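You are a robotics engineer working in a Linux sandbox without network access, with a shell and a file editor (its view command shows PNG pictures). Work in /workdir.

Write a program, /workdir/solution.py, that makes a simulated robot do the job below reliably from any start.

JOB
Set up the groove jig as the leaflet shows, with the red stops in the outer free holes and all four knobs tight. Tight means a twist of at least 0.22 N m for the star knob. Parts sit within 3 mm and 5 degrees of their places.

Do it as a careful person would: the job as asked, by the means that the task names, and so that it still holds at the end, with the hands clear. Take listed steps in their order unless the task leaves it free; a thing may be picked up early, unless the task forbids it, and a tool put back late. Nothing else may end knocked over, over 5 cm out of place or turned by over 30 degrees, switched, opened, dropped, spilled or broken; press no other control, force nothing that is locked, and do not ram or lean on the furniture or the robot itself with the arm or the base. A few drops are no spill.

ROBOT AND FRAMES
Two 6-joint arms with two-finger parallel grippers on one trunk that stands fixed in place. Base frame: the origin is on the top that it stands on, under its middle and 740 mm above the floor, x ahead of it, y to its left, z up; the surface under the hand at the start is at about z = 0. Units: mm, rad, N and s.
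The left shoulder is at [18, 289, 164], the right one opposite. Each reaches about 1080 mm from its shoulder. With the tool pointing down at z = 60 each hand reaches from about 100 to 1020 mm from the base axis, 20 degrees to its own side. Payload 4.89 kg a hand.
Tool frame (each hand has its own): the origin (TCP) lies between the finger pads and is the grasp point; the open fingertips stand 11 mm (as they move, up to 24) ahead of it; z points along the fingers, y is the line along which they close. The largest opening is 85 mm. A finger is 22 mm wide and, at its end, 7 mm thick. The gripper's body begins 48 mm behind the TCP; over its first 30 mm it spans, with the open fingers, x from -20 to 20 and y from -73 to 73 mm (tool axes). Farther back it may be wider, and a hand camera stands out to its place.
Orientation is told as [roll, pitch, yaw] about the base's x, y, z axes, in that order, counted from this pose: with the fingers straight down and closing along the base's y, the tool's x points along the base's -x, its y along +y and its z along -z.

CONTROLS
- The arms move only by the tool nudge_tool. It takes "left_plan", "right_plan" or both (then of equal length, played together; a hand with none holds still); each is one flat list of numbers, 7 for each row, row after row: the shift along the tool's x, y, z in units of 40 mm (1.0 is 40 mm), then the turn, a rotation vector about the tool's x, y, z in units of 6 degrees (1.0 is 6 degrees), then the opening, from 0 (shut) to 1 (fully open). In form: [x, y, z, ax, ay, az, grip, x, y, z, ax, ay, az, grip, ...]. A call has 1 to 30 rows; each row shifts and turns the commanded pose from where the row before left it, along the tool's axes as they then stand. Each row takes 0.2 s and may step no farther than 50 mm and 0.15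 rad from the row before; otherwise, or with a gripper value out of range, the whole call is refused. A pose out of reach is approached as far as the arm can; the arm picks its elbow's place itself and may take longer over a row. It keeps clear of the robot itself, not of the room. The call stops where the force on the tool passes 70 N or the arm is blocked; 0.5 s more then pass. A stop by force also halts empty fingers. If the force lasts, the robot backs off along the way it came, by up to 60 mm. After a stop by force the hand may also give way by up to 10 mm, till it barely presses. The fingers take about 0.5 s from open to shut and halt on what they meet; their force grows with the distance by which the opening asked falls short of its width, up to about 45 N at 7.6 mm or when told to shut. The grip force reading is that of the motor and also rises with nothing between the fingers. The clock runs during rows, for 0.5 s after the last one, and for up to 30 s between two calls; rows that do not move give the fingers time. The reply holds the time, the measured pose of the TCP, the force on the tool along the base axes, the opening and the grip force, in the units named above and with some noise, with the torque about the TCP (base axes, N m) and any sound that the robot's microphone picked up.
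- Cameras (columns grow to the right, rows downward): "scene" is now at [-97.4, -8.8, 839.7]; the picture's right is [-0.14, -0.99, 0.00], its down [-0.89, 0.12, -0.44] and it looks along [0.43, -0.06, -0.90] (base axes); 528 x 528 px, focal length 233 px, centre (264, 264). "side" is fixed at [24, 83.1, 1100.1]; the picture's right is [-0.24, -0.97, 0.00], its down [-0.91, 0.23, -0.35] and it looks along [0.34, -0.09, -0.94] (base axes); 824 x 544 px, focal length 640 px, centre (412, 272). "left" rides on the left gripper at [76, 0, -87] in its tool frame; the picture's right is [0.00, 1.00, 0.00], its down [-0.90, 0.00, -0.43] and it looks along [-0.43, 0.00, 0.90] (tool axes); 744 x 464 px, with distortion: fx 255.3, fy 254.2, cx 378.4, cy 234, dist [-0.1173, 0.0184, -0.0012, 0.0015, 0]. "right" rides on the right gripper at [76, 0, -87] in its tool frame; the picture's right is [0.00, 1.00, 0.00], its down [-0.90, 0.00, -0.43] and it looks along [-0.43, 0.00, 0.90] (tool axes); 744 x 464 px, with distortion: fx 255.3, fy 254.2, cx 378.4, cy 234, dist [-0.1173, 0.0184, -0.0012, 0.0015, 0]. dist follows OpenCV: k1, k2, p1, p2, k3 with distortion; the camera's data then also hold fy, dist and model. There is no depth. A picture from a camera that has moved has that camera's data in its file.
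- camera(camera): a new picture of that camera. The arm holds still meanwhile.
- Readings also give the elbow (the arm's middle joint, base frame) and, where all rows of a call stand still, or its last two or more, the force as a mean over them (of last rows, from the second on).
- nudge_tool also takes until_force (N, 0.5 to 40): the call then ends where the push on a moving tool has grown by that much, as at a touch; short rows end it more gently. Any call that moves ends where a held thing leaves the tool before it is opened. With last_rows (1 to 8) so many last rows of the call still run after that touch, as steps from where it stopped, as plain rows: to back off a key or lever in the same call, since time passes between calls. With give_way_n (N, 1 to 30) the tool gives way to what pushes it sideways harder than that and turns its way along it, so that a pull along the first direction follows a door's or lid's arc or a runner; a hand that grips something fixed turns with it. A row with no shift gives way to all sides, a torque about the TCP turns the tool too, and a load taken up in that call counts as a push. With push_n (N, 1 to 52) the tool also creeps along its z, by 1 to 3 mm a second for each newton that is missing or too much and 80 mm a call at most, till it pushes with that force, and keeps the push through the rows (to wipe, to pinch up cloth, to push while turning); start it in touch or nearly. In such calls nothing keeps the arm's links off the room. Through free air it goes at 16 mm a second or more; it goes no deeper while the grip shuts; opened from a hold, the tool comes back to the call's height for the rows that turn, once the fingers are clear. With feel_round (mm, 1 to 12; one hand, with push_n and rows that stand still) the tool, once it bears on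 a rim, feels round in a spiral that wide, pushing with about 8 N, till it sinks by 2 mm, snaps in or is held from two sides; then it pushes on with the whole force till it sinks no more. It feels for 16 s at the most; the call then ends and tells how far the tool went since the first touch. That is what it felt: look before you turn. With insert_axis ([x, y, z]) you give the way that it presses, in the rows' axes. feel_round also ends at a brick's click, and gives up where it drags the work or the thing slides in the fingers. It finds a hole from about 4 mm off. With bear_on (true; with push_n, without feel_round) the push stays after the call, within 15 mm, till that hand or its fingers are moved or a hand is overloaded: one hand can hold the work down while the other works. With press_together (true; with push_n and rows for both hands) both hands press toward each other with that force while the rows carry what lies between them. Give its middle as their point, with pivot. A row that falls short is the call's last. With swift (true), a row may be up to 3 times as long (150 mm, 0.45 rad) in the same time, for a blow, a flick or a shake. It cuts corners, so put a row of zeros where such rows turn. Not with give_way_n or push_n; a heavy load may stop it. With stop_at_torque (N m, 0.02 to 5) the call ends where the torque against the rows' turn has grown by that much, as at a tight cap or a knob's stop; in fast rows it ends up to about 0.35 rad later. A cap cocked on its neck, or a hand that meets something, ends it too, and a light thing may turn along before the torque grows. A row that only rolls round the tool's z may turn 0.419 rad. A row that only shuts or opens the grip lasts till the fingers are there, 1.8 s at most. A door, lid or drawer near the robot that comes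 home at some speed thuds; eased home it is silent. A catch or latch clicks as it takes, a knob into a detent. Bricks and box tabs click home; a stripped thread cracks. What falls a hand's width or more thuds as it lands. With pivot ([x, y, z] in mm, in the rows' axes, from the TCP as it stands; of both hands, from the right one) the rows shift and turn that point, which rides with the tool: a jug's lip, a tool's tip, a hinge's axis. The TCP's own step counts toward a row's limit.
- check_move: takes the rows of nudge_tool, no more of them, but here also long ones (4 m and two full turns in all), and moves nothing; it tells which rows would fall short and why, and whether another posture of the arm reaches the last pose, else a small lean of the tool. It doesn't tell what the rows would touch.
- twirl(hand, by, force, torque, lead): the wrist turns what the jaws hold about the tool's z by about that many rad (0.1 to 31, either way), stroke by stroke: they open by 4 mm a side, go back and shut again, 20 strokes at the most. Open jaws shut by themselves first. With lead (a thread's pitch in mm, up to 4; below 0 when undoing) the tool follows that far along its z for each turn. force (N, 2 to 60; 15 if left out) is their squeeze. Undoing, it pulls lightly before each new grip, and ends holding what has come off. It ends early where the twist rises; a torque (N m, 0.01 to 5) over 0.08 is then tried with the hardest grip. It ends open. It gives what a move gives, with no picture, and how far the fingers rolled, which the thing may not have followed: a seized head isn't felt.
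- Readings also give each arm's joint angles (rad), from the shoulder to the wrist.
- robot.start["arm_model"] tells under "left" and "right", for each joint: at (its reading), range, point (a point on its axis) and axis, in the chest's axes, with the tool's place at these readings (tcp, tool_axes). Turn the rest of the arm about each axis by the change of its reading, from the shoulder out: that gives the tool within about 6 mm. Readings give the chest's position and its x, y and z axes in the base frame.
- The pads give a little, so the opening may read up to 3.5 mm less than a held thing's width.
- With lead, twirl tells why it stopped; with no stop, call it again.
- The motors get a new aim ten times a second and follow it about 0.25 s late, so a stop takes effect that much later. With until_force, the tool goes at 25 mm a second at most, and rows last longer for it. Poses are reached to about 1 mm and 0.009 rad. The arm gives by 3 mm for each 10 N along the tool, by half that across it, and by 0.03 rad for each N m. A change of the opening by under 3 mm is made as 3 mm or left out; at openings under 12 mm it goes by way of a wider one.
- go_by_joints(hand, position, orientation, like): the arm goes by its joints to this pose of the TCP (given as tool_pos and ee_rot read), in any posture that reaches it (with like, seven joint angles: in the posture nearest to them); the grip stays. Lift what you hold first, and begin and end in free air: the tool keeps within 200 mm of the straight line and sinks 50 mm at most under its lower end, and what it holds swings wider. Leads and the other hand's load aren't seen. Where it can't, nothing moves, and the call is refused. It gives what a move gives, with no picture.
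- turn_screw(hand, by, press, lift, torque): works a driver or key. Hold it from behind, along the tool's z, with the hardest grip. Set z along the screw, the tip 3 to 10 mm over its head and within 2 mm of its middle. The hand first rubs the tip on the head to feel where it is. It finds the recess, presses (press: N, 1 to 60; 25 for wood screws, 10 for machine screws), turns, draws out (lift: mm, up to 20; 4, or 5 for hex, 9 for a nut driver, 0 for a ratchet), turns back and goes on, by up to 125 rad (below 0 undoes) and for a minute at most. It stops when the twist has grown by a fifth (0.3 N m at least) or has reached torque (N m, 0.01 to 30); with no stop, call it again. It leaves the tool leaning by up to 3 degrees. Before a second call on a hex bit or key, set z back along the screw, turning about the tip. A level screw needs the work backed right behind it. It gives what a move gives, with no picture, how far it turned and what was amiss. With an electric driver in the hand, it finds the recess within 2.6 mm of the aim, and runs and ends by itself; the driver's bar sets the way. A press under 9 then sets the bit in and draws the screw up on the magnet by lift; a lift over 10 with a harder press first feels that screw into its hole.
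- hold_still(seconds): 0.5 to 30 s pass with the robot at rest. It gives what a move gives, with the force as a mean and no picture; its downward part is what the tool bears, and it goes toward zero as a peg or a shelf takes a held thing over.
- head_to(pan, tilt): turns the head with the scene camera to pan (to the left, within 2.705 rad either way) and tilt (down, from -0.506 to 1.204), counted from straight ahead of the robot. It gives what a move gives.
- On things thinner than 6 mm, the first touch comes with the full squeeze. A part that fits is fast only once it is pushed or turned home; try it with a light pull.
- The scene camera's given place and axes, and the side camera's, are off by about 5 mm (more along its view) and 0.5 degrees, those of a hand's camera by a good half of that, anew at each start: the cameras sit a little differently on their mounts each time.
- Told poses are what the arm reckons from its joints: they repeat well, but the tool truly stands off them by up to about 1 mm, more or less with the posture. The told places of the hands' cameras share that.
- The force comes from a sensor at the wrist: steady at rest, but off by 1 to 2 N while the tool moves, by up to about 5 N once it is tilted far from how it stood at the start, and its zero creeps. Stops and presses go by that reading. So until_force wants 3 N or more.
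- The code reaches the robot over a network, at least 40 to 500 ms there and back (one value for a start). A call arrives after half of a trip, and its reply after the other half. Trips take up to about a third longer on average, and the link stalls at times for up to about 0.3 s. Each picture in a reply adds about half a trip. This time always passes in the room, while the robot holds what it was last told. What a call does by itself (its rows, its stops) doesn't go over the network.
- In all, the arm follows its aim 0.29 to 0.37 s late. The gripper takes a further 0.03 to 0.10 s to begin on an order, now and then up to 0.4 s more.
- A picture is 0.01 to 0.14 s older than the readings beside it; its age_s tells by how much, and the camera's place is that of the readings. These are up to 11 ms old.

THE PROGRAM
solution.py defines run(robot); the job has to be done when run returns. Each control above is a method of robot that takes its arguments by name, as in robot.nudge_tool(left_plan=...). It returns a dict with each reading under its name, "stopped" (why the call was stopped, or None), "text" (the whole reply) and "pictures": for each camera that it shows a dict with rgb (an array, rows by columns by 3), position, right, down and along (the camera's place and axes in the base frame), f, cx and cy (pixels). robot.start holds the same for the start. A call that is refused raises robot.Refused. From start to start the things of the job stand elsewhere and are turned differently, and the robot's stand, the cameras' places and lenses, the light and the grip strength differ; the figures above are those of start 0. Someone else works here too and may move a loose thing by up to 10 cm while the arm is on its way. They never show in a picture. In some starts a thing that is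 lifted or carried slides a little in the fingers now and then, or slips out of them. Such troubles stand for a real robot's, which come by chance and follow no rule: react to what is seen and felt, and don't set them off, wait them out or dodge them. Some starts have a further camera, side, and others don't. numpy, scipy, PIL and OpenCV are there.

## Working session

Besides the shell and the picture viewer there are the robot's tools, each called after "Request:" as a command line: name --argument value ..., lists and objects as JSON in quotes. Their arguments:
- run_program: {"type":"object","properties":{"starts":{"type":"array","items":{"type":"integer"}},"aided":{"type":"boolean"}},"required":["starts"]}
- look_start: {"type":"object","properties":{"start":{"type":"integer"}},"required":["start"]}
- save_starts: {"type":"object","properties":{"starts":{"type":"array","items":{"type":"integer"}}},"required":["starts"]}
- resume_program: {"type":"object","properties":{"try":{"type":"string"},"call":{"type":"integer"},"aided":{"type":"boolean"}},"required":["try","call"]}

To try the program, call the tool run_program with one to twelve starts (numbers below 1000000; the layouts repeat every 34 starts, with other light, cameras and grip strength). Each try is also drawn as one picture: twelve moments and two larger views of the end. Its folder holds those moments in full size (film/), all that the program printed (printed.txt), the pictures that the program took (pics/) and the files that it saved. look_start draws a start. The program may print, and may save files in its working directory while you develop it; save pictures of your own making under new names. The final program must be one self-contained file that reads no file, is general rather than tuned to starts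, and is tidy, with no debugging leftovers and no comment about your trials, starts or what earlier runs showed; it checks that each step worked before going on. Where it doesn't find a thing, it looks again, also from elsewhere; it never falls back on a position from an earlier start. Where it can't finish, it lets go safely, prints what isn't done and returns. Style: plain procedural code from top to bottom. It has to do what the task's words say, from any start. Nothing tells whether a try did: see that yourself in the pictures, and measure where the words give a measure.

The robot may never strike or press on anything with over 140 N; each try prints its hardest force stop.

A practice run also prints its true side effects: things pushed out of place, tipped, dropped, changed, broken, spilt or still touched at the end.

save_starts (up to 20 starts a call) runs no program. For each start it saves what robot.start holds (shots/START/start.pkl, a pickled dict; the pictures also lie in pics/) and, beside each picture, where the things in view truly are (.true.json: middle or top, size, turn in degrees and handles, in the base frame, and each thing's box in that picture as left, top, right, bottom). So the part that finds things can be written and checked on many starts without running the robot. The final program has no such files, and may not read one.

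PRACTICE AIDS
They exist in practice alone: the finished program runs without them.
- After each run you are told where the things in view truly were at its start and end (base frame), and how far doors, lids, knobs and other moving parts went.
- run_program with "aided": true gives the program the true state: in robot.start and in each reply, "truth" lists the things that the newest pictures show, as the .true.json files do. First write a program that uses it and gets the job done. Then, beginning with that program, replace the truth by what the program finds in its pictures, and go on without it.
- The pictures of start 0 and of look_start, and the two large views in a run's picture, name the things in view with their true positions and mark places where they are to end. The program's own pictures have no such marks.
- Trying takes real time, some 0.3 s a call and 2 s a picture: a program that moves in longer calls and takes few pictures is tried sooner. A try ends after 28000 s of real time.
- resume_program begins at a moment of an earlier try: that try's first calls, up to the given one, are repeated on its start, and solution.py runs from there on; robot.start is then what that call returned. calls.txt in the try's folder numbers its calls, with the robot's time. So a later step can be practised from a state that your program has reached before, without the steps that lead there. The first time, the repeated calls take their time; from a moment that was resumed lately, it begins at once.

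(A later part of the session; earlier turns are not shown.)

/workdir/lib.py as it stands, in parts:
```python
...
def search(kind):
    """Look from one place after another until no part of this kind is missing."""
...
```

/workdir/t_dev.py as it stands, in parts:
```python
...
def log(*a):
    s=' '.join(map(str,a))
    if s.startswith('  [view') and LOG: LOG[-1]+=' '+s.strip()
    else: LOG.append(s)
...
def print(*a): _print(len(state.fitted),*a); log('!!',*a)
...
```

Request:
run_program --starts '[204,205,207,209,210,213,214,216,220]' --aided true

```text
start 204: the program ran to its end; ended at 1332 s after 957 calls; force stops 0; side effects: none; picture: runs/021_start204/film.png
truly, at the start (base frame, mm): drawer front middle [438.0, 369.0, 9.0], turned -169.0 degrees; jig batten middle [202.0, -264.0, 10.0], turned -81.0 degrees; guide rail middle [269.0, 199.0, 5.0], turned -7.0 degrees; end stop middle [496.0, -286.0, 26.0], turned -90.0 degrees; index pin middle [463.0, 35.0, 29.0], turned -97.0 degrees; jig batten middle [281.0, -331.0, 10.0], turned -90.0 degrees; guide rail middle [410.0, 274.0, 5.0], turned -1.0 degrees; end stop middle [496.0, -336.0, 26.0], turned -90.0 degrees; index pin middle [424.0, -562.0, 29.0], turned -120.0 degrees; star knob middle [448.0, -461.0, 12.0], turned 70.0 degrees; star knob middle [333.0, -455.0, 12.0], turned 162.0 degrees; star knob middle [210.0, -522.0, 12.0], turned -120.0 degrees; star knob middle [276.0, -408.0, 12.0], turned -87.0 degrees; leaflet middle [583.0, -26.0, 133.0], turned -90.0 degrees
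truly, at the end (base frame, mm): drawer front middle [345.0, -26.0, 27.0], turned -90.0 degrees; jig batten middle [345.0, -176.0, 28.0], turned 90.0 degrees; guide rail middle [269.0, 199.0, 5.0], turned -7.0 degrees; end stop middle [496.0, -286.0, 26.0], turned -90.0 degrees; index pin middle [346.0, -142.0, 65.0], turned 99.0 degrees; jig batten middle [346.0, 125.0, 28.0], turned -90.0 degrees; guide rail middle [409.0, 273.0, 5.0], turned -1.0 degrees; end stop middle [496.0, -336.0, 26.0], turned -90.0 degrees; index pin middle [345.0, 91.0, 37.0], turned 15.0 degrees; star knob middle [448.0, -461.0, 12.0], turned 70.0 degrees; star knob middle [333.0, -455.0, 12.0], turned 162.0 degrees; star knob middle [210.0, -522.0, 12.0], turned -120.0 degrees; star knob middle [276.0, -408.0, 12.0], turned -87.0 degrees
0 Trying again: the batten slipped out of the right hand.
0 Trying again: the left hand got no grip on the batten.
0 Trying again: the batten does not lie as it was thought to.
1 Trying again: the batten slipped out of the right hand.
2 Trying again: the front slipped out of the left hand.
2 Trying again: the front slipped out of the left hand.
3 Trying again: the pin slipped out of the right hand.
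3 Trying again: the pin has slid in the fingers.
3 Trying again: the pin does not lie as it was thought to.
3 Trying again: the pin does not lie as it was thought to.
4 Trying again: the left hand got no grip on the pin.
4 Trying again: the pin does not lie as it was thought to.
4 Trying again: the pin slipped out of the left hand.
4 Trying again: the pin does not lie as it was thought to.
4 Trying again: the pin has slid in the fingers.
4 Trying again: the pin does not lie as it was thought to.
4 Trying again: the pin does not sit in its place.
4 Trying again: the pin does not sit in its place.
4 Trying again: the pin does not sit in its place.
4 Trying again: the pin does not sit in its place.
4 Stopped: the pin could not be fitted. Not fitted: pin, rail, rail, knob, knob, knob, knob, stop, stop.

start 205: the program ran to its end; ended at 803 s after 601 calls; force stops 0; side effects: none; picture: runs/021_start205/film.png
truly, at the start (base frame, mm): drawer front middle [491.0, 447.0, 9.0], turned -167.0 degrees; jig batten middle [222.0, -322.0, 10.0], turned -90.0 degrees; guide rail middle [377.0, 177.0, 5.0], turned 0.0 degrees; end stop middle [546.0, -336.0, 26.0], turned -90.0 degrees; index pin middle [193.0, -379.0, 29.0], turned -133.0 degrees; jig batten middle [335.0, -408.0, 10.0], turned -78.0 degrees; guide rail middle [275.0, 256.0, 5.0], turned -1.0 degrees; end stop middle [546.0, -386.0, 26.0], turned -90.0 degrees; index pin middle [456.0, -509.0, 29.0], turned 78.0 degrees; star knob middle [659.0, -494.0, 12.0], turned -39.0 degrees; star knob middle [589.0, -510.0, 12.0], turned 14.0 degrees; star knob middle [405.0, -493.0, 12.0], turned -65.0 degrees; star knob middle [293.0, -622.0, 12.0], turned 33.0 degrees; leaflet middle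 [633.0, -76.0, 133.0], turned -90.0 degrees
truly, at the end (base frame, mm): drawer front middle [396.0, -76.0, 27.0], turned 90.0 degrees; jig batten middle [397.0, -226.0, 28.0], turned 90.0 degrees; guide rail middle [458.0, -75.0, 42.0], turned -90.0 degrees; end stop middle [546.0, -336.0, 26.0], turned -90.0 degrees; index pin middle [396.0, -193.0, 37.0], turned -74.0 degrees; jig batten middle [396.0, 74.0, 28.0], turned 90.0 degrees; guide rail middle [334.0, -75.0, 42.0], turned -90.0 degrees; end stop middle [546.0, -386.0, 26.0], turned -90.0 degrees; index pin middle [396.0, 41.0, 37.0], turned 164.0 degrees; star knob middle [659.0, -494.0, 12.0], turned -39.0 degrees; star knob middle [589.0, -510.0, 12.0], turned 14.0 degrees; star knob middle [405.0, -493.0, 12.0], turned -65.0 degrees; star knob middle [293.0, -622.0, 12.0], turned 33.0 degrees
0 Trying again: the batten slipped out of the right hand.
1 Trying again: the batten slipped out of the right hand.
2 Trying again: the front slipped out of the left hand.
2 Trying again: the front slipped out of the left hand.
4 Trying again: the pin does not go in.
4 Trying again: the pin does not lie as it was thought to.
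4 Trying again: the right hand got no grip on the pin.
4 Trying again: the right hand got no grip on the pin.
4 Trying again: the left hand got no grip on the pin.
4 Trying again: the pin does not lie as it was thought to.
5 Trying again: the rail slipped out of the left hand.
6 Trying again: the rail slipped out of the left hand.
7 Stopped: end of test. Not fitted: knob, knob, knob, knob, stop, stop.

start 207: the program ran to its end; ended at 743 s after 497 calls; force stops 0; side effects: none; picture: runs/021_start207/film.png
truly, at the start (base frame, mm): drawer front middle [413.0, 514.0, 9.0], turned -23.0 degrees; jig batten middle [148.0, 52.0, 10.0], turned 28.0 degrees; guide rail middle [293.0, 292.0, 5.0], turned 7.0 degrees; end stop middle [496.0, -186.0, 26.0], turned -90.0 degrees; index pin middle [362.0, -134.0, 29.0], turned -71.0 degrees; jig batten middle [123.0, -166.0, 10.0], turned -101.0 degrees; guide rail middle [331.0, 391.0, 5.0], turned 176.0 degrees; end stop middle [496.0, -236.0, 26.0], turned -90.0 degrees; index pin middle [634.0, -228.0, 29.0], turned -134.0 degrees; star knob middle [259.0, -267.0, 12.0], turned -36.0 degrees; star knob middle [532.0, -387.0, 12.0], turned 36.0 degrees; star knob middle [162.0, -284.0, 12.0], turned -60.0 degrees; star knob middle [517.0, -479.0, 12.0], turned -12.0 degrees; leaflet middle [580.0, 63.0, 133.0], turned -91.0 degrees
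truly, at the end (base frame, mm): drawer front middle [346.0, 73.0, 27.0], turned -90.0 degrees; jig batten middle [347.0, 225.0, 28.0], turned 90.0 degrees; guide rail middle [284.0, 74.0, 42.0], turned -90.0 degrees; end stop middle [496.0, -186.0, 26.0], turned -90.0 degrees; index pin middle [346.0, 191.0, 37.0], turned -40.0 degrees; jig batten middle [346.0, -76.0, 28.0], turned 90.0 degrees; guide rail middle [408.0, 74.0, 42.0], turned 90.0 degrees; end stop middle [496.0, -236.0, 26.0], turned -90.0 degrees; index pin middle [346.0, -43.0, 37.0], turned -99.0 degrees; star knob middle [259.0, -267.0, 12.0], turned -36.0 degrees; star knob middle [532.0, -387.0, 12.0], turned 36.0 degrees; star knob middle [162.0, -284.0, 12.0], turned -60.0 degrees; star knob middle [517.0, -479.0, 12.0], turned -12.0 degrees
0 Trying again: the batten slipped out of the left hand.
1 Trying again: the batten slipped out of the right hand.
1 Trying again: the batten does not lie as it was thought to.
2 Trying again: the front slipped out of the left hand.
2 Trying again: the front slipped out of the left hand.
5 Trying again: the rail slipped out of the left hand.
6 Trying again: the left hand got no grip on the rail.
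6 Trying again: the rail slipped out of the left hand.
7 Stopped: end of test. Not fitted: knob, knob, knob, knob, stop, stop.

start 209: the program ran to its end; ended at 700 s after 417 calls; force stops 0; side effects: none; picture: runs/021_start209/film.png
truly, at the start (base frame, mm): drawer front middle [271.0, 506.0, 9.0], turned -43.0 degrees; jig batten middle [171.0, -69.0, 10.0], turned 176.0 degrees; guide rail middle [318.0, 277.0, 5.0], turned 1.0 degrees; end stop middle [496.0, -236.0, 26.0], turned -90.0 degrees; index pin middle [627.0, -241.0, 29.0], turned -22.0 degrees; jig batten middle [224.0, -375.0, 10.0], turned 18.0 degrees; guide rail middle [312.0, 347.0, 5.0], turned -177.0 degrees; end stop middle [496.0, -286.0, 26.0], turned -90.0 degrees; index pin middle [326.0, -373.0, 29.0], turned -29.0 degrees; star knob middle [384.0, -411.0, 12.0], turned -80.0 degrees; star knob middle [401.0, -493.0, 12.0], turned 6.0 degrees; star knob middle [482.0, -398.0, 12.0], turned -166.0 degrees; star knob middle [473.0, -495.0, 12.0], turned 92.0 degrees; leaflet middle [571.0, 24.0, 133.0], turned -87.0 degrees
truly, at the end (base frame, mm): drawer front middle [346.0, 24.0, 27.0], turned 90.0 degrees; jig batten middle [345.0, 174.0, 28.0], turned 90.0 degrees; guide rail middle [408.0, 25.0, 42.0], turned -90.0 degrees; end stop middle [496.0, -236.0, 26.0], turned -90.0 degrees; index pin middle [346.0, -93.0, 37.0], turned -3.0 degrees; jig batten middle [347.0, -126.0, 28.0], turned -90.0 degrees; guide rail middle [284.0, 25.0, 42.0], turned 90.0 degrees; end stop middle [496.0, -286.0, 26.0], turned -90.0 degrees; index pin middle [346.0, 141.0, 37.0], turned 48.0 degrees; star knob middle [384.0, -411.0, 12.0], turned -80.0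 degrees; star knob middle [401.0, -493.0, 12.0], turned 6.0 degrees; star knob middle [482.0, -398.0, 12.0], turned -166.0 degrees; star knob middle [473.0, -495.0, 12.0], turned 92.0 degrees
1 Trying again: the batten does not lie as it was thought to.
3 Trying again: the pin slipped out of the right hand.
4 Trying again: the pin slipped out of the right hand.
5 Trying again: the rail slipped out of the left hand.
6 Trying again: the rail slipped out of the left hand.
7 Stopped: end of test. Not fitted: knob, knob, knob, knob, stop, stop.

start 210: the program ran to its end; ended at 626 s after 463 calls; force stops 0; side effects: none; picture: runs/021_start210/film.png
truly, at the start (base frame, mm): drawer front middle [397.0, 397.0, 9.0], turned -4.0 degrees; jig batten middle [181.0, -75.0, 10.0], turned -142.0 degrees; guide rail middle [368.0, 545.0, 5.0], turned 16.0 degrees; end stop middle [546.0, -236.0, 26.0], turned -90.0 degrees; index pin middle [240.0, -514.0, 29.0], turned -30.0 degrees; jig batten middle [390.0, -401.0, 10.0], turned 0.0 degrees; guide rail middle [263.0, 267.0, 5.0], turned 169.0 degrees; end stop middle [546.0, -286.0, 26.0], turned -90.0 degrees; index pin middle [281.0, -298.0, 29.0], turned -175.0 degrees; star knob middle [220.0, -287.0, 12.0], turned -80.0 degrees; star knob middle [321.0, -496.0, 12.0], turned -74.0 degrees; star knob middle [608.0, -409.0, 12.0], turned 86.0 degrees; star knob middle [223.0, -409.0, 12.0], turned 105.0 degrees; leaflet middle [611.0, 69.0, 133.0], turned -91.0 degrees
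truly, at the end (base frame, mm): drawer front middle [396.0, 23.0, 27.0], turned -90.0 degrees; jig batten middle [396.0, -126.0, 28.0], turned -90.0 degrees; guide rail middle [459.0, 25.0, 42.0], turned -90.0 degrees; end stop middle [546.0, -236.0, 26.0], turned -90.0 degrees; index pin middle [396.0, -93.0, 37.0], turned 41.0 degrees; jig batten middle [396.0, 173.0, 28.0], turned 90.0 degrees; guide rail middle [333.0, 25.0, 42.0], turned 90.0 degrees; end stop middle [546.0, -286.0, 26.0], turned -90.0 degrees; index pin middle [396.0, 141.0, 37.0], turned -106.0 degrees; star knob middle [220.0, -287.0, 12.0], turned -80.0 degrees; star knob middle [321.0, -496.0, 12.0], turned -74.0 degrees; star knob middle [608.0, -409.0, 12.0], turned 86.0 degrees; star knob middle [223.0, -409.0, 12.0], turned 105.0 degrees
0 Trying again: the batten slipped out of the right hand.
1 Trying again: the batten slipped out of the right hand.
2 Trying again: the front slipped out of the left hand.
5 Trying again: the rail slipped out of the left hand.
6 Trying again: the rail slipped out of the left hand.
7 Stopped: end of test. Not fitted: knob, knob, knob, knob, stop, stop.

start 213: the program ran to its end; ended at 374 s after 295 calls; force stops 0; side effects: none; picture: runs/021_start213/film.png
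truly, at the start (base frame, mm): drawer front middle [536.0, 447.0, 9.0], turned 4.0 degrees; jig batten middle [315.0, -193.0, 10.0], turned -99.0 degrees; guide rail middle [331.0, 254.0, 5.0], turned 0.0 degrees; end stop middle [546.0, -236.0, 26.0], turned -90.0 degrees; index pin middle [349.0, -288.0, 29.0], turned 61.0 degrees; jig batten middle [195.0, 67.0, 10.0], turned -23.0 degrees; guide rail middle [324.0, 346.0, 5.0], turned 3.0 degrees; end stop middle [546.0, -286.0, 26.0], turned -90.0 degrees; index pin middle [489.0, -171.0, 29.0], turned -132.0 degrees; star knob middle [601.0, -418.0, 12.0], turned -43.0 degrees; star knob middle [414.0, -389.0, 12.0], turned -117.0 degrees; star knob middle [371.0, -455.0, 12.0], turned -123.0 degrees; star knob middle [284.0, -493.0, 12.0], turned 28.0 degrees; leaflet middle [618.0, 27.0, 133.0], turned -91.0 degrees
truly, at the end (base frame, mm): drawer front middle [536.0, 447.0, 9.0], turned 4.0 degrees; jig batten middle [315.0, -193.0, 10.0], turned -99.0 degrees; guide rail middle [331.0, 254.0, 5.0], turned 0.0 degrees; end stop middle [546.0, -236.0, 26.0], turned -90.0 degrees; index pin middle [349.0, -288.0, 29.0], turned 61.0 degrees; jig batten middle [195.0, 67.0, 10.0], turned -23.0 degrees; guide rail middle [324.0, 346.0, 5.0], turned 3.0 degrees; end stop middle [546.0, -286.0, 26.0], turned -90.0 degrees; index pin middle [489.0, -171.0, 29.0], turned -132.0 degrees; star knob middle [601.0, -418.0, 12.0], turned -43.0 degrees; star knob middle [414.0, -389.0, 12.0], turned -117.0 degrees; star knob middle [371.0, -455.0, 12.0], turned -123.0 degrees; star knob middle [284.0, -493.0, 12.0], turned 28.0 degrees
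0 Trying again: the batten does not lie as it was thought to.
0 Trying again: the batten does not lie as it was thought to.
0 Trying again: the batten does not lie as it was thought to.
0 Trying again: the batten does not lie as it was thought to.
0 Trying again: the batten does not lie as it was thought to.
0 Trying again: the batten does not lie as it was thought to.
0 Trying again: the batten does not lie as it was thought to.
0 Trying again: the batten does not lie as it was thought to.
0 Trying again: the batten does not lie as it was thought to.
0 Trying again: the batten does not lie as it was thought to.
0 Stopped: the batten could not be fitted. Not fitted: batten, batten, front, pin, pin, rail, rail, knob, knob, knob, knob, stop, stop.

start 214: the program ran to its end; ended at 803 s after 535 calls; force stops 0; side effects: none; picture: runs/021_start214/film.png
truly, at the start (base frame, mm): drawer front middle [363.0, 471.0, 9.0], turned -168.0 degrees; jig batten middle [137.0, 5.0, 10.0], turned 46.0 degrees; guide rail middle [289.0, 253.0, 5.0], turned 10.0 degrees; end stop middle [546.0, -236.0, 26.0], turned -90.0 degrees; index pin middle [305.0, -434.0, 29.0], turned -65.0 degrees; jig batten middle [230.0, -246.0, 10.0], turned -157.0 degrees; guide rail middle [463.0, 357.0, 5.0], turned -5.0 degrees; end stop middle [546.0, -286.0, 26.0], turned -90.0 degrees; index pin middle [341.0, -551.0, 29.0], turned -140.0 degrees; star knob middle [320.0, -349.0, 12.0], turned -98.0 degrees; star knob middle [396.0, -484.0, 12.0], turned -99.0 degrees; star knob middle [697.0, -354.0, 12.0], turned -41.0 degrees; star knob middle [495.0, -473.0, 12.0], turned 57.0 degrees; leaflet middle [626.0, 31.0, 133.0], turned -90.0 degrees
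truly, at the end (base frame, mm): drawer front middle [397.0, 23.0, 27.0], turned 90.0 degrees; jig batten middle [396.0, -126.0, 28.0], turned 90.0 degrees; guide rail middle [334.0, 24.0, 42.0], turned -90.0 degrees; end stop middle [546.0, -236.0, 26.0], turned -90.0 degrees; index pin middle [396.0, 141.0, 37.0], turned 75.0 degrees; jig batten middle [396.0, 174.0, 28.0], turned 90.0 degrees; guide rail middle [459.0, 25.0, 42.0], turned -90.0 degrees; end stop middle [546.0, -286.0, 26.0], turned -90.0 degrees; index pin middle [397.0, -94.0, 37.0], turned -45.0 degrees; star knob middle [320.0, -349.0, 12.0], turned -98.0 degrees; star knob middle [396.0, -484.0, 12.0], turned -99.0 degrees; star knob middle [697.0, -354.0, 12.0], turned -41.0 degrees; star knob middle [495.0, -473.0, 12.0], turned 57.0 degrees
0 Trying again: the batten slipped out of the right hand.
1 Trying again: the batten slipped out of the left hand.
2 Trying again: the front slipped out of the left hand.
2 Trying again: the front slipped out of the left hand.
5 Trying again: the rail slipped out of the left hand.
6 Trying again: the rail slipped out of the left hand.
6 Trying again: the left hand got no grip on the rail.
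6 Trying again: the left hand got no grip on the rail.
6 Trying again: the rail does not lie as it was thought to.
7 Stopped: end of test. Not fitted: knob, knob, knob, knob, stop, stop.

start 216: the program ran to its end; ended at 1550 s after 1077 calls; force stops 0; side effects: none; picture: runs/021_start216/film.png
truly, at the start (base frame, mm): drawer front middle [281.0, 487.0, 9.0], turned 20.0 degrees; jig batten middle [143.0, -19.0, 10.0], turned 34.0 degrees; guide rail middle [367.0, 277.0, 5.0], turned -2.0 degrees; end stop middle [546.0, -236.0, 26.0], turned -90.0 degrees; index pin middle [456.0, -434.0, 29.0], turned 4.0 degrees; jig batten middle [256.0, -235.0, 10.0], turned -56.0 degrees; guide rail middle [386.0, 338.0, 5.0], turned 0.0 degrees; end stop middle [546.0, -286.0, 26.0], turned -90.0 degrees; index pin middle [393.0, -236.0, 29.0], turned 81.0 degrees; star knob middle [252.0, -410.0, 12.0], turned -87.0 degrees; star knob middle [522.0, -419.0, 12.0], turned 166.0 degrees; star knob middle [598.0, -468.0, 12.0], turned -44.0 degrees; leaflet middle [633.0, 24.0, 133.0], turned -90.0 degrees
truly, at the end (base frame, mm): drawer front middle [396.0, 23.0, 27.0], turned 90.0 degrees; jig batten middle [396.0, 174.0, 28.0], turned -90.0 degrees; guide rail middle [459.0, 24.0, 49.0], turned -90.0 degrees; end stop middle [546.0, -236.0, 26.0], turned -90.0 degrees; index pin middle [394.0, 139.0, 38.0], turned 45.0 degrees; jig batten middle [397.0, -127.0, 28.0], turned -90.0 degrees; guide rail middle [396.0, 202.0, 42.0], turned -45.0 degrees; end stop middle [546.0, -286.0, 26.0], turned -90.0 degrees; index pin middle [396.0, -93.0, 37.0], turned 100.0 degrees; star knob middle [252.0, -410.0, 12.0], turned -87.0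 degrees; star knob middle [522.0, -419.0, 12.0], turned 166.0 degrees; star knob middle [245.0, -482.0, 12.0], turned -51.0 degrees; star knob middle [598.0, -468.0, 12.0], turned -44.0 degrees
0 Trying again: the batten slipped out of the right hand.
1 Trying again: the batten slipped out of the right hand.
2 Trying again: the front slipped out of the left hand.
2 Trying again: the front slipped out of the left hand.
5 Trying again: the rail slipped out of the left hand.
5 Trying again: the rail does not sit in its place.
5 Trying again: the rail does not go in.
5 Trying again: the rail does not sit in its place.
5 Trying again: the rail does not go in.
5 Trying again: the rail does not sit in its place.
5 Trying again: the rail does not go in.
5 Trying again: the rail does not go in.
5 Trying again: the rail does not go in.
5 Trying again: the rail does not sit in its place.
5 Stopped: the rail could not be fitted. Not fitted: rail, rail, knob, knob, knob, knob, stop, stop.

start 220: the program ran to its end; ended at 960 s after 582 calls; force stops 0; side effects: none; picture: runs/021_start220/film.png
truly, at the start (base frame, mm): drawer front middle [415.0, 447.0, 9.0], turned 10.0 degrees; jig batten middle [147.0, -176.0, 10.0], turned -137.0 degrees; guide rail middle [218.0, 220.0, 5.0], turned -8.0 degrees; end stop middle [496.0, -286.0, 26.0], turned -90.0 degrees; index pin middle [612.0, -471.0, 29.0], turned 73.0 degrees; jig batten middle [236.0, -327.0, 10.0], turned 80.0 degrees; guide rail middle [337.0, 305.0, 5.0], turned 178.0 degrees; end stop middle [496.0, -336.0, 26.0], turned -90.0 degrees; index pin middle [456.0, -137.0, 29.0], turned -1.0 degrees; star knob middle [301.0, -395.0, 12.0], turned -90.0 degrees; star knob middle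 [469.0, -471.0, 12.0], turned 161.0 degrees; star knob middle [405.0, -569.0, 12.0], turned 35.0 degrees; star knob middle [389.0, -449.0, 12.0], turned 27.0 degrees; leaflet middle [583.0, -26.0, 133.0], turned -90.0 degrees
truly, at the end (base frame, mm): drawer front middle [346.0, -27.0, 27.0], turned -90.0 degrees; jig batten middle [347.0, 124.0, 28.0], turned 91.0 degrees; guide rail middle [218.0, 220.0, 5.0], turned -8.0 degrees; end stop middle [496.0, -286.0, 26.0], turned -90.0 degrees; index pin middle [452.0, 85.0, 25.0], turned 95.0 degrees; jig batten middle [346.0, -176.0, 28.0], turned 90.0 degrees; guide rail middle [337.0, 305.0, 5.0], turned 178.0 degrees; end stop middle [496.0, -336.0, 26.0], turned -90.0 degrees; index pin middle [346.0, 91.0, 37.0], turned 39.0 degrees; star knob middle [301.0, -395.0, 12.0], turned -90.0 degrees; star knob middle [469.0, -471.0, 12.0], turned 161.0 degrees; star knob middle [405.0, -569.0, 12.0], turned 35.0 degrees; star knob middle [389.0, -449.0, 12.0], turned 27.0 degrees
0 Trying again: the batten slipped out of the right hand.
1 Trying again: the batten does not lie as it was thought to.
1 Trying again: the batten slipped out of the right hand.
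2 Trying again: the front slipped out of the left hand.
2 Trying again: the front slipped out of the left hand.
2 Trying again: the front slipped out of the left hand.
3 Trying again: the pin slipped out of the right hand.
4 Trying again: the right hand got no grip on the pin.
4 Trying again: the pin does not lie as it was thought to.
4 Trying again: the right hand got no grip on the pin.
4 Trying again: the pin does not lie as it was thought to.
4 Trying again: the left hand got no grip on the pin.
4 Trying again: the left hand got no grip on the pin.
4 Trying again: the left hand got no grip on the pin.
4 Trying again: the pin does not lie as it was thought to.
4 Trying again: the left hand got no grip on the pin.
4 Trying again: the right hand got no grip on the pin.
4 Stopped: the pin could not be fitted. Not fitted: pin, rail, rail, knob, knob, knob, knob, stop, stop.
```

```bash
cd /workdir; cat > lg.py <<'EOF'
import sys,re,glob
# lg.py 021_213 from_pattern [n] [drop regex]
L=open(glob.glob('runs/%s/log.txt'%sys.argv[1].replace('_','*'))[0]).read().split('\n')
i=next(k for k,l in enumerate(L) if re.search(sys.argv[2],l)); n=int(sys.argv[3]) if len(sys.argv)>3 else 30
skip=sys.argv[4] if len(sys.argv)>4 else '^  plate|^  twirl|SOUND|NO WAY.*(dropped|left the)'
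out=[]
for l in L[i:]:
    vs=re.findall(r'\[view (\d+)\]',l); l=re.sub(r' ?\[view \d+\]','',l)
    if re.search(skip,l): l=''
    if re.match(r'\w\(',l): l=l.split(' ')[-1]
    l=re.sub(r'(?<=\d)\.(?=[ \]])','',re.sub(r'\s+',' ',l)).replace('[ ','[').replace('Trying again: the ','').replace('; the commanded pose is now the measured one','')
    l=re.sub(r'stopped in row (\d+) \(\w+ hand\): the force on the tool changed.*?tool got',r'force@\1',l)
    if l: out.append(l[:130])
    if vs and out: out[-1]+=' v'+vs[0]+('-'+vs[-1] if len(vs)>1 else '')
print('\n'.join(out[:n]))
EOF
python3 lg.py 021_213 '^pick' 8; echo; python3 lg.py 021_220 'DROP pin' 44
```

```text
pick batten left [195 67 -0] 0.91 [0 0 0] 0.0 tilt 0.0 cost 0.31
!! batten does not lie as it was thought to.
SEARCH batten v19-24
b(314,-193,9|1.00|1.00) v25-26
pick batten left [195 67 -0] 0.99 [0 0 0] 0.0 tilt 0.0 cost 0.31
!! batten does not lie as it was thought to.
SEARCH batten v27-32
b(315,-193,10|1.00|0.99) v33-34

DROP pin [346 91 104] plate [346 -26]
!! pin slipped out of the right hand.
SEARCH pin v69-72
p(442,88,27|-0.00|0.86) v73-74
pick pin right [456 -136 0] 0.61 [0.2 -0.8 -0 ] 0.008 tilt 0.0 cost 0.0
 grasp 17.3 [0 -0.9 0.2] [0.1, 0.7, 2.2] v75
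 held 0.58 0.58 [0.09 -0.06 -0.29] [0 0.007 -0 ]
 front 0.98 42 [-0.39 0.15 9.92] v76
 held 0.64 0.64 [-0.09 0.22 -0.06] [-0.001 -0.002 -0 ]
 front 0.88 31 [-0.47 0.48 10.03]
 lower None [0.5 -0.4 0.9] [0.2 0 -0.2 0 0.02 0.02]
 lower None [0.1 -0.2 0.8] [-0.5 0 0.1 0.05 -0.06 0.02]
 seat stopped in row 8 (ri [-0 -0.3 0.2] [0.2 0.9 2 -0.05 0.01 -0.02] v77-78
 seated 0.8 72 [-0.02 -0.26 0.86] [0.9 0.9]
# 385 pin t=616 real=568 v79-80
pick pin right [469 75 27] 0.75 [0.4 -1 0 ] 0.001 tilt 0.43 cost 2.94
 NO GRASP None 0.0 [0.1 -0.4 3.3]
!! right hand got no grip on the pin. v81-82
pick pin right [469 74 27] 0.6 [9.2 6.8 -0.7] 0.157 tilt 0.43 cost 2.26
!! pin does not lie as it was thought to. v83-84
pick pin right [478 81 26] 0.72 [0.6 0.1 -3.2] 0.055 tilt 0.45 cost 3.43
 NO GRASP None 0.0 [0.3 0 4.6]
!! right hand got no grip on the pin. v85-86
pick pin left [479 81 23] 0.83 [2 8.3 0.4] 0.133 tilt 0.48 cost 2.75
!! pin does not lie as it was thought to. v87-88
pick pin left [481 89 23] 0.78 [0.2 0 -1.5] 0.023 tilt 0.49 cost 2.65
 NO GRASP None 0.0 [0.8 -2.6 4.9]
!! left hand got no grip on the pin. v89-90
pick pin left [481 89 22] 0.76 [-0.7 4.2 0.7] 0.087 tilt 0.49 cost 3.7
 NO GRASP None 0.0 [0.8 -1.9 4.3]
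!! left hand got no grip on the pin. v91-92
pick pin left [480 93 23] 0.8 [0.3 4 -0.4] 0.077 tilt 0.49 cost 4.22
 NO GRASP None 0.0 [2.3 -2.4 4.4]
!! left hand got no grip on the pin.
SEARCH pin v93-96
p(452,97,25|0.07|0.88)
drag pin left [438 94 61] [-15 -26 0] 0.3
 dragged [-0.1 1.6 1.4 -0.12 -0.01 -0.03] [-15.7 -25.6 -5.7] v97-100
pick pin left [476 90 26] 0.65 [-1.2 -1.1 1.6] 0.075 tilt 0.39 cost 2.73
!! pin does not lie as it was thought to.
SEARCH pin v101-104
p(447,92,25|-0.00|0.69)
drag pin left [433 91 60] [-15 -26 0] 0.3
 dragged [0.5 1 1.6 -0.05 0.05 -0.04] [-15 -25.7 -5 ] v105-108
```

```bash
cd /workdir && ls && wc -l src/* && cat mk.sh && cat src/a_head* src/b_geom*
```

```text
__pycache__
base.py
c1.py
c10.py
c11.py
c2.py
c3.py
c4.py
c5.py
c6.py
c7.py
c8.py
c9.py
chkM.pkl
chkfit.py
d1.py
dv.py
ed.py
ev_held.py
ev_survey.py
geo.py
hl.py
hv.py
kin.py
leafmap.py
lg.py
lib.py
mem.py
mk.sh
mont.py
mv.py
o1.txt
o2.txt
pics
plates.json
resume.txt
runs
shots
sim.py
solution.py
src
src_018
start0
t1.py
t_c.py
t_close.py
t_collect.py
t_dev.py
t_drop.py
t_grp.py
t_init.py
t_k.py
t_mech.py
t_x.py
tr.py
truth.json
v.py
   77 src/a_head.py
  283 src/b_geom.py
  205 src/c_move.py
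  144 src/d_cam.py
  158 src/e_fit.py
  283 src/f_find.py
   94 src/g_survey.py
  243 src/h_grasp.py
  366 src/i_handle.py
  129 src/j_job.py
 1982 total
#!/bin/bash
cd /workdir; cat src/*.py > lib.py; cat lib.py $@ > solution.py; python3 -m py_compile solution.py
"""Set up the groove jig: battens, drawer front, index pins, guide rails, star knobs, end stops.

Lengths are in mm and angles in rad. A pose is a 4 x 4 matrix in the robot's base frame.
A part's frame has its origin in the middle of its underside, x along it and z up.
"""
from dataclasses import dataclass
from itertools import product
from types import SimpleNamespace

import cv2
import numpy as np
from scipy.ndimage import map_coordinates
from scipy.optimize import least_squares
from scipy.spatial.transform import Rotation

# The parts: length, width and height, and where their holes lie along them.
SIZE = {"plate": (200, 360, 18), "batten": (180, 36, 19), "front": (262, 52, 18),
        "rail": (340, 38, 10), "stop": (156, 18, 16), "pin": (18, 18, 58),
        "knob": (35, 32, 24), "holder": (176, 147, 22), "leaflet": (420, 305, 1)}
HOLES = {"batten": (-62, 62), "front": (-117, 117), "rail": (-150, -92, -55, 55, 92, 150),
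         "stop": ()}
HOLE_RADIUS = 4.3
LEAST_SHARE = {"batten": 0.6, "front": 0.62, "pin": 0.4, "rail": 0.55, "knob": 0.55, "stop": 0.45}
NEEDED = {"batten": 2, "front": 1, "pin": 2, "rail": 2, "knob": 4, "stop": 2}
PEG_LENGTH, PEG_PITCH = 9, 62
PIN_SHAFT, KNOB_HUB, KNOB_HUB_RADIUS = 28, 13, 11
KNOB_KEEL = 1.16  # how far a knob leans when it lies on its hub and two lobes
PIN_PROFILE = ((3, 0), (4, 1), (4, 14), (4, 27.9), (9, 28), (9, 32), (7.4, 36), (7.2, 42), (7.5, 47),
               (8.8, 52), (8.8, 56), (7.5, 58))

# The jig and its bench, in the frame of the base plate (x away from the robot, y to its left).
STUDS = ((62, 150), (-62, 150), (62, -150), (-62, -150))
STUD_TOP = 57
PIN_HOLES = ((0, 117), (0, -117))
PLATE_SCREWS = ((90, 100), (-90, 100), (90, -100), (-90, -100))
BACK_WALL, SIDE_WALL, BENCH_LEFT, BENCH_FRONT = 354, -620, 620, -446
HOLDER_AT, LEAFLET_AT = (150, -312), (237, 0)
LEAFLET_PROFILE = ((-96, 0), (55, 265), (96, 0))
LEAFLET_WIDTH = 420

# Handling: the fingers' gap a side (with a cost) and how far above its place a part is lined up.
PICK_GAPS, RELEASE_GAP, PICK_RISE, DRAG_OPENING = ((10, 0.0), (5, 0.3)), 4, 55, 50
ENTRY = {"batten": 39, "front": 19, "pin": 28, "rail": 20, "knob": 10, "stop": 9}
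HOVER = {kind: height + 7 for kind, height in ENTRY.items()}
NEARER = (0, 0, 2.5, -2.5, 5, -5)
THREAD_PITCH, KNOB_TORQUE = 1.25, 0.38

# The robot.
HANDS = ("left", "right")
SIDE = {"left": -1, "right": 1}
UPPER_ARM, FOREARM, WRIST_OFFSET, WRIST_LINK, WRIST_TO_TCP = 425, 392, 134, 100, 242
MAX_ROLL, MAX_OPENING = 2.9, 85
CAMERA_AT = np.array([76.0, 0.0, -87.0])
UP = np.array([0.0, 0.0, 1.0])
# Spheres (x, y, z, radius in the tool frame) that the controller keeps clear of the robot's links.
TOOL_GUARD = np.array([(0, 0, -242, 95), (0, 0, -190, 95), (0, 0, -142, 92), (0, 0, -105, 78), (0, 0, -70, 78),
                       (0, 45, -65, 52), (0, -45, -65, 52), (0, 30, 10, 27), (0, -30, 10, 27), (*CAMERA_AT, 42)])

state = SimpleNamespace()


@dataclass(eq=False)
class Thing:
    """A part, with the share of its edges that were seen and, when held, its pose in the tool's frame."""
    kind: str
    pose: np.ndarray
    share: float = 1.0
    in_hand: np.ndarray = None
    width: float = 0.0


class Setback(Exception):
    """An attempt at a step went wrong; the step can be tried again."""


class Failure(Exception):
    """A step can't be done."""


# ---------------------------------------------------------------- geometry

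def shift(x=0.0, y=0.0, z=0.0):
    pose = np.eye(4)
    pose[:3, 3] = x, y, z
    return pose


def turn(x=0.0, y=0.0, z=0.0):
    pose = np.eye(4)
    pose[:3, :3] = Rotation.from_rotvec([x, y, z]).as_matrix()
    return pose


def flat_pose(x, y, z, yaw):
    return shift(x, y, z) @ turn(z=yaw)


def tool_pose(position, yaw, lean=0.0):
    """Fingers down, turned by yaw, then leaned about the line along which they close."""
    return flat_pose(*position, yaw) @ turn(y=np.pi + lean)


def apply(pose, points):
    return np.asarray(points, float) @ np.swapaxes(pose[..., :3, :3], -1, -2) + (
        pose[..., None, :3, 3] if pose.ndim > 2 else pose[:3, 3])


def inverse(pose):
    return np.linalg.inv(pose)


def unit(vector):
    return vector / np.linalg.norm(vector, axis=-1, keepdims=True)


def dot(a, b):
    return (a * b).sum(-1)


def yaw_of(pose):
    return np.arctan2(pose[1, 0], pose[0, 0])


def distance(a, b):
    return np.linalg.norm(a[:3, 3] - b[:3, 3])


def angle_between(a, b):
    return Rotation.from_matrix(a[:3, :3].T @ b[:3, :3]).magnitude()


def chain(start, end, count):
    """Evenly spaced points from start to end, along the last axis but one."""
    share = np.linspace(0, 1, count)[:, None]
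    return start[..., None, :] * (1 - share) + end[..., None, :] * share


def box(pose, low, high):
    low, high = np.array(low, float), np.array(high, float)
    return pose @ shift(*(low + high) / 2), (high - low) / 2


def part_box(kind, pose):
    length, width, height = SIZE[kind]
    return box(pose, (-length / 2, -width / 2, 0), (length / 2, width / 2, height))


def thing_box(kind, pose, margin=0.0):
    """The box round a part; round a pin, round its head."""
    length, width, height = SIZE[kind]
    return box(pose, (-length / 2 - margin, -width / 2 - margin, PIN_SHAFT * (kind == "pin") - margin),
               (length / 2 + margin, width / 2 + margin, height + margin))


def middle(kind, pose):
    return pose[..., :3, 3] + pose[..., :3, 2] * SIZE[kind][2] / 2


def box_gap(boxes, centres, radii):
    """Least gap between the boxes and the spheres, for each set of spheres."""
    gap = np.full(centres.shape[:-2], np.inf)
    for pose, half in boxes:
        beyond = np.abs((centres - pose[:3, 3]) @ pose[:3, :3]) - half
        outside = np.linalg.norm(np.maximum(beyond, 0), axis=-1)
        gap = np.minimum(gap, (outside + np.minimum(beyond.max(-1), 0) - radii).min(-1))
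    return gap


def point_gaps(a, b):
    squares = dot(a, a)[..., :, None] + dot(b, b)[..., None, :] - 2 * a @ np.swapaxes(b, -1, -2)
    return np.sqrt(np.maximum(squares, 0))


# ---------------------------------------------------------------- the robot's shape

def wrist_axes(hand, position, along):
    """The arm's forward and sideways directions and the axis of its middle wrist joint."""
    reach = (position - WRIST_TO_TCP * along - state.shoulder[hand])[..., :2]
    radius = np.maximum(np.linalg.norm(reach, axis=-1), WRIST_OFFSET)
    heading = np.arctan2(reach[..., 1], reach[..., 0]) - SIDE[hand] * np.arcsin(WRIST_OFFSET / radius)
    forward = np.stack([np.cos(heading), np.sin(heading), 0 * heading], -1)
    left = np.cross(UP, forward)
    return forward, SIDE[hand] * left, unit(np.cross(along, left))


def wrist_roll(hand, poses):
    along = poses[..., :3, 2]
    axis = wrist_axes(hand, poses[..., :3, 3], along)[2]
    ahead = -poses[..., :3, 0]
    return np.arctan2(dot(ahead, np.cross(axis, along)), dot(ahead, axis))


def pose_with_roll(hand, position, along, roll):
    axis = wrist_axes(hand, position, along)[2]
    x = -(np.cos(roll)[..., None] * axis + np.sin(roll)[..., None] * np.cross(axis, along))
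    poses = np.tile(np.eye(4), position.shape[:-1] + (1, 1))
    poses[..., :3, :] = np.stack([x, np.cross(along, x), along, position], -1)
    return poses


def arm_spheres(hand, poses):
    """Spheres that fill the arm at these tool poses, and how far it is from its own limits."""
    position, along = poses[:, :3, 3], poses[:, :3, 2]
    forward, inward, axis = wrist_axes(hand, position, along)
    shoulder = np.broadcast_to(state.shoulder[hand], position.shape)
    wrist3 = position - WRIST_TO_TCP * along
    wrist2 = wrist3 - WRIST_LINK * axis
    wrist1 = wrist2 - (WRIST_OFFSET - 7) * inward
    out, rise = dot(wrist1 - shoulder, forward), (wrist1 - shoulder)[:, 2]
    span = np.hypot(out, rise)
    lift = np.arctan2(rise, out) + np.arccos(np.clip(
        (UPPER_ARM ** 2 + span ** 2 - FOREARM ** 2) / (2 * UPPER_ARM * span), -1, 1))
    elbow = shoulder + UPPER_ARM * (np.cos(lift)[:, None] * forward + np.sin(lift)[:, None] * UP)
    # Each link: its spheres, their radius, and the room that the controller keeps round it.
    links = [(chain(shoulder * [1, 1, 0], shoulder - 100 * UP, 2), 75, 75),
             (chain(shoulder - 70 * UP, shoulder + 15 * UP, 3), 62, 66),
             (chain(shoulder, shoulder + 150 * inward, 4), 62, 68),
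             (chain(shoulder + 138 * inward, elbow + 138 * inward, 12), 52, 75),
             (chain(elbow + 150 * inward, elbow + 15 * inward, 4), 62, 62),
             (chain(elbow + 7 * inward, wrist1, 11), 42, 45),
             (chain(wrist1 - 20 * inward, wrist2, 5), 43, None),
             (chain(wrist2 - 20 * axis, wrist3, 4), 43, None),
             (chain(wrist3 - 20 * along, position - 130 * along, 5), 42, None)]
    guards = apply(poses, TOOL_GUARD[:, :3])
    slack = [span - 162, UPPER_ARM + FOREARM - 25 - span, 200 * (MAX_ROLL - np.abs(wrist_roll(hand, poses))),
             200 * (0.9 - np.abs(dot(along, inward))), 200 * (forward[:, 0] + 0.8)]
    slack += [(point_gaps(centres, guards) - TOOL_GUARD[:, 3]).min((1, 2)) - room for centres, _, room in links if room]
    return (np.concatenate([link[0] for link in links], 1),
            np.concatenate([np.full(link[0].shape[1], float(link[1])) for link in links]),
            np.min(slack, 0))


def fingertip(opening):
    """How far the fingertips stand ahead of the TCP."""
    return 11 + 57 * (np.cos(np.arcsin(opening / 114 - 0.105)) - 0.766)


def gripper_spheres(opening):
    """Rows of x, y, z and radius in the tool frame: fingers, links, body and camera."""
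    tip, half = fingertip(opening), opening / 2
    spheres = [(0, 0, -100, 38), (0, 0, -130, 38), (0, 0, -68, 20), (55, 0, -122, 14)]
    spheres += [(x, y, -54, 7) for x in (-9, 9) for y in (-11, 0, 11)]
    for side in (-1, 1):
        spheres += [(x, side * (half + 3.7), tip - back, 3.7)
                    for x in (-7.5, 0, 7.5) for back in (3.7, 11, 18, 26, 33)]
        spheres += [(x, side * (half + 10), tip - back, 3.7) for x in (-4, 4) for back in (11.5, 18, 25, 32)]
        knuckle, root = np.array([half + 25, tip - 51]), np.array([half + 8, tip - 40])
        joints = np.vstack([chain(root, knuckle, 3), chain(root, np.array([13, -77]), 4)[1:],
                            chain(knuckle, np.array([56 + opening / 14, -63 - opening / 3.5]), 4)[1:]])
        spheres += [(x, side * y, z, 8) for y, z in joints for x in (-10, 0, 10)]
        spheres.append((0, side * 24, -68, 20))
    return np.array(spheres + [(81, 0, -99, 29)], float)


def part_spheres(kind):
    """Rows of x, y, z and radius that fill a part, in its own frame."""
    length, width, height = SIZE[kind]
    if kind == "pin":
        return np.array([(0, 0, z, 4) for z in (4, 12, 20)] + [(0, 0, z, 9) for z in (37, 49)], float)
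    radius = min(width, height) / 2
    spheres = [(x, y, radius, radius)
               for x in np.linspace(radius - length / 2, length / 2 - radius, int(length / 16) + 1)
               for y in {radius - width / 2, width / 2 - radius}]
    if kind == "stop":
        spheres += [(x, 0, 4 - PEG_LENGTH, 4) for x in (-PEG_PITCH, PEG_PITCH)]
    return np.array(spheres, float)


def load_spheres(kind, in_hand):
    spheres = part_spheres(kind)
    return np.c_[apply(in_hand, spheres[:, :3]), spheres[:, 3]]


def body_spheres(hand, pose):
    """The whole arm and its gripper, with the tool at that pose."""
    centres, radii, _ = arm_spheres(hand, pose[None])
    gripper = gripper_spheres(measured_opening(hand))
    return np.vstack([centres[0], apply(pose, gripper[:, :3])]), np.r_[radii, gripper[:, 3]]


# ---------------------------------------------------------------- the room's shape

def leaflet_boxes():
    if state.leaflet is None:
        return [box(np.eye(4), (440, -400, 0), (800, 350, 270))]
    boxes = []
    for (x0, z0), (x1, z1) in zip(LEAFLET_PROFILE, LEAFLET_PROFILE[1:]):
        panel = state.leaflet @ shift(x0, 0, z0) @ turn(y=-np.arctan2(z1 - z0, x1 - x0))
        boxes.append(box(panel, (0, -LEAFLET_WIDTH / 2, -6), (np.hypot(x1 - x0, z1 - z0), LEAFLET_WIDTH / 2, 1)))
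    return boxes


def room_boxes():
    """What no link may touch: the head's pole, the leaflet and the walls (taken as near until the jig is found)."""
    boxes = [box(np.eye(4), (-150, -55, 0), (70, 55, 110)),
             box(np.eye(4), (-220, -50, 0), (-10, 50, 950))] + leaflet_boxes()
    frame = shift(340, 90) if state.plate is None else state.plate
    return boxes + [box(frame, (BACK_WALL, -2000, 0), (2000, 2000, 2000)),
                    box(frame, (-2000, -2000, 0), (2000, SIDE_WALL, 2000))]


def holder_pose():
    return state.plate @ shift(*HOLDER_AT)


def support_boxes():
    """The level tops on which a loose part may lie."""
    return [part_box("plate", state.plate), part_box("holder", holder_pose())] + [
        part_box(thing.kind, thing.pose) for thing in state.fitted if thing.kind in HOLES]


def bench_boxes(skip=None):
    """The bench and what stands on it, but for one thing."""
    boxes = [box(np.eye(4), (-2000, -2000, -500), (2000, 2000, 0))]
    if state.plate is not None:
        boxes += [part_box("plate", state.plate), part_box("holder", holder_pose())]
        boxes += [box(state.plate, (x - 4, y - 4, 0), (x + 4, y + 4, STUD_TOP)) for x, y in STUDS]
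    return boxes + [part_box(thing.kind, thing.pose) for thing in state.loose + state.fitted if thing is not skip]


def other(hand):
    return HANDS[hand == "left"]


def guard_spheres(hand, poses):
    centres, radii, _ = arm_spheres(hand, poses)
    return np.concatenate([centres, apply(poses, TOOL_GUARD[:, :3])], 1), np.r_[radii + 20, TOOL_GUARD[:, 3]]


def arms_gaps(hand, poses, other_poses):
    """For each pose of the other arm and each of this one: the gap between the two arms' guards."""
    centres, radii = guard_spheres(hand, poses)
    others, _ = guard_spheres(other(hand), other_poses)
    return np.array([(point_gaps(centres, rest) - radii[:, None] - radii).min((1, 2)) for rest in others])


def arm_room(hand, poses, other_poses=None):
    """The gap that the arm's links keep to the room, and its slack to the controller's limits.

    The other arm counts where poses are given for it; it may take the best of them.
    """
    centres, radii, slack = arm_spheres(hand, poses)
    moving = radii < 75
    floor = (centres[:, -25:, 2] - radii[-25:]).min(1) - 70
    if other_poses is not None:
        slack = np.minimum(slack, arms_gaps(hand, poses, other_poses).max(0))
    return np.minimum(box_gap(room_boxes(), centres[:, moving], radii[moving]), floor), slack


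def at_ease(hand, poses, other_poses=None):
    gap, slack = arm_room(hand, poses, other_poses)
    return (gap > 12) & (slack > 5)


def tool_room(poses, spheres, boxes):
    """Gap that spheres riding on the tool keep to the boxes."""
    centres = apply(poses, spheres[:, :3])
    low, high = centres.min((0, 1)), centres.max((0, 1))
    near = [b for b in boxes if box_gap([b], (low + high)[None] / 2, np.linalg.norm(high - low) / 2) < 70]
    return np.minimum(box_gap(near, centres, spheres[:, 3]), 30)
```

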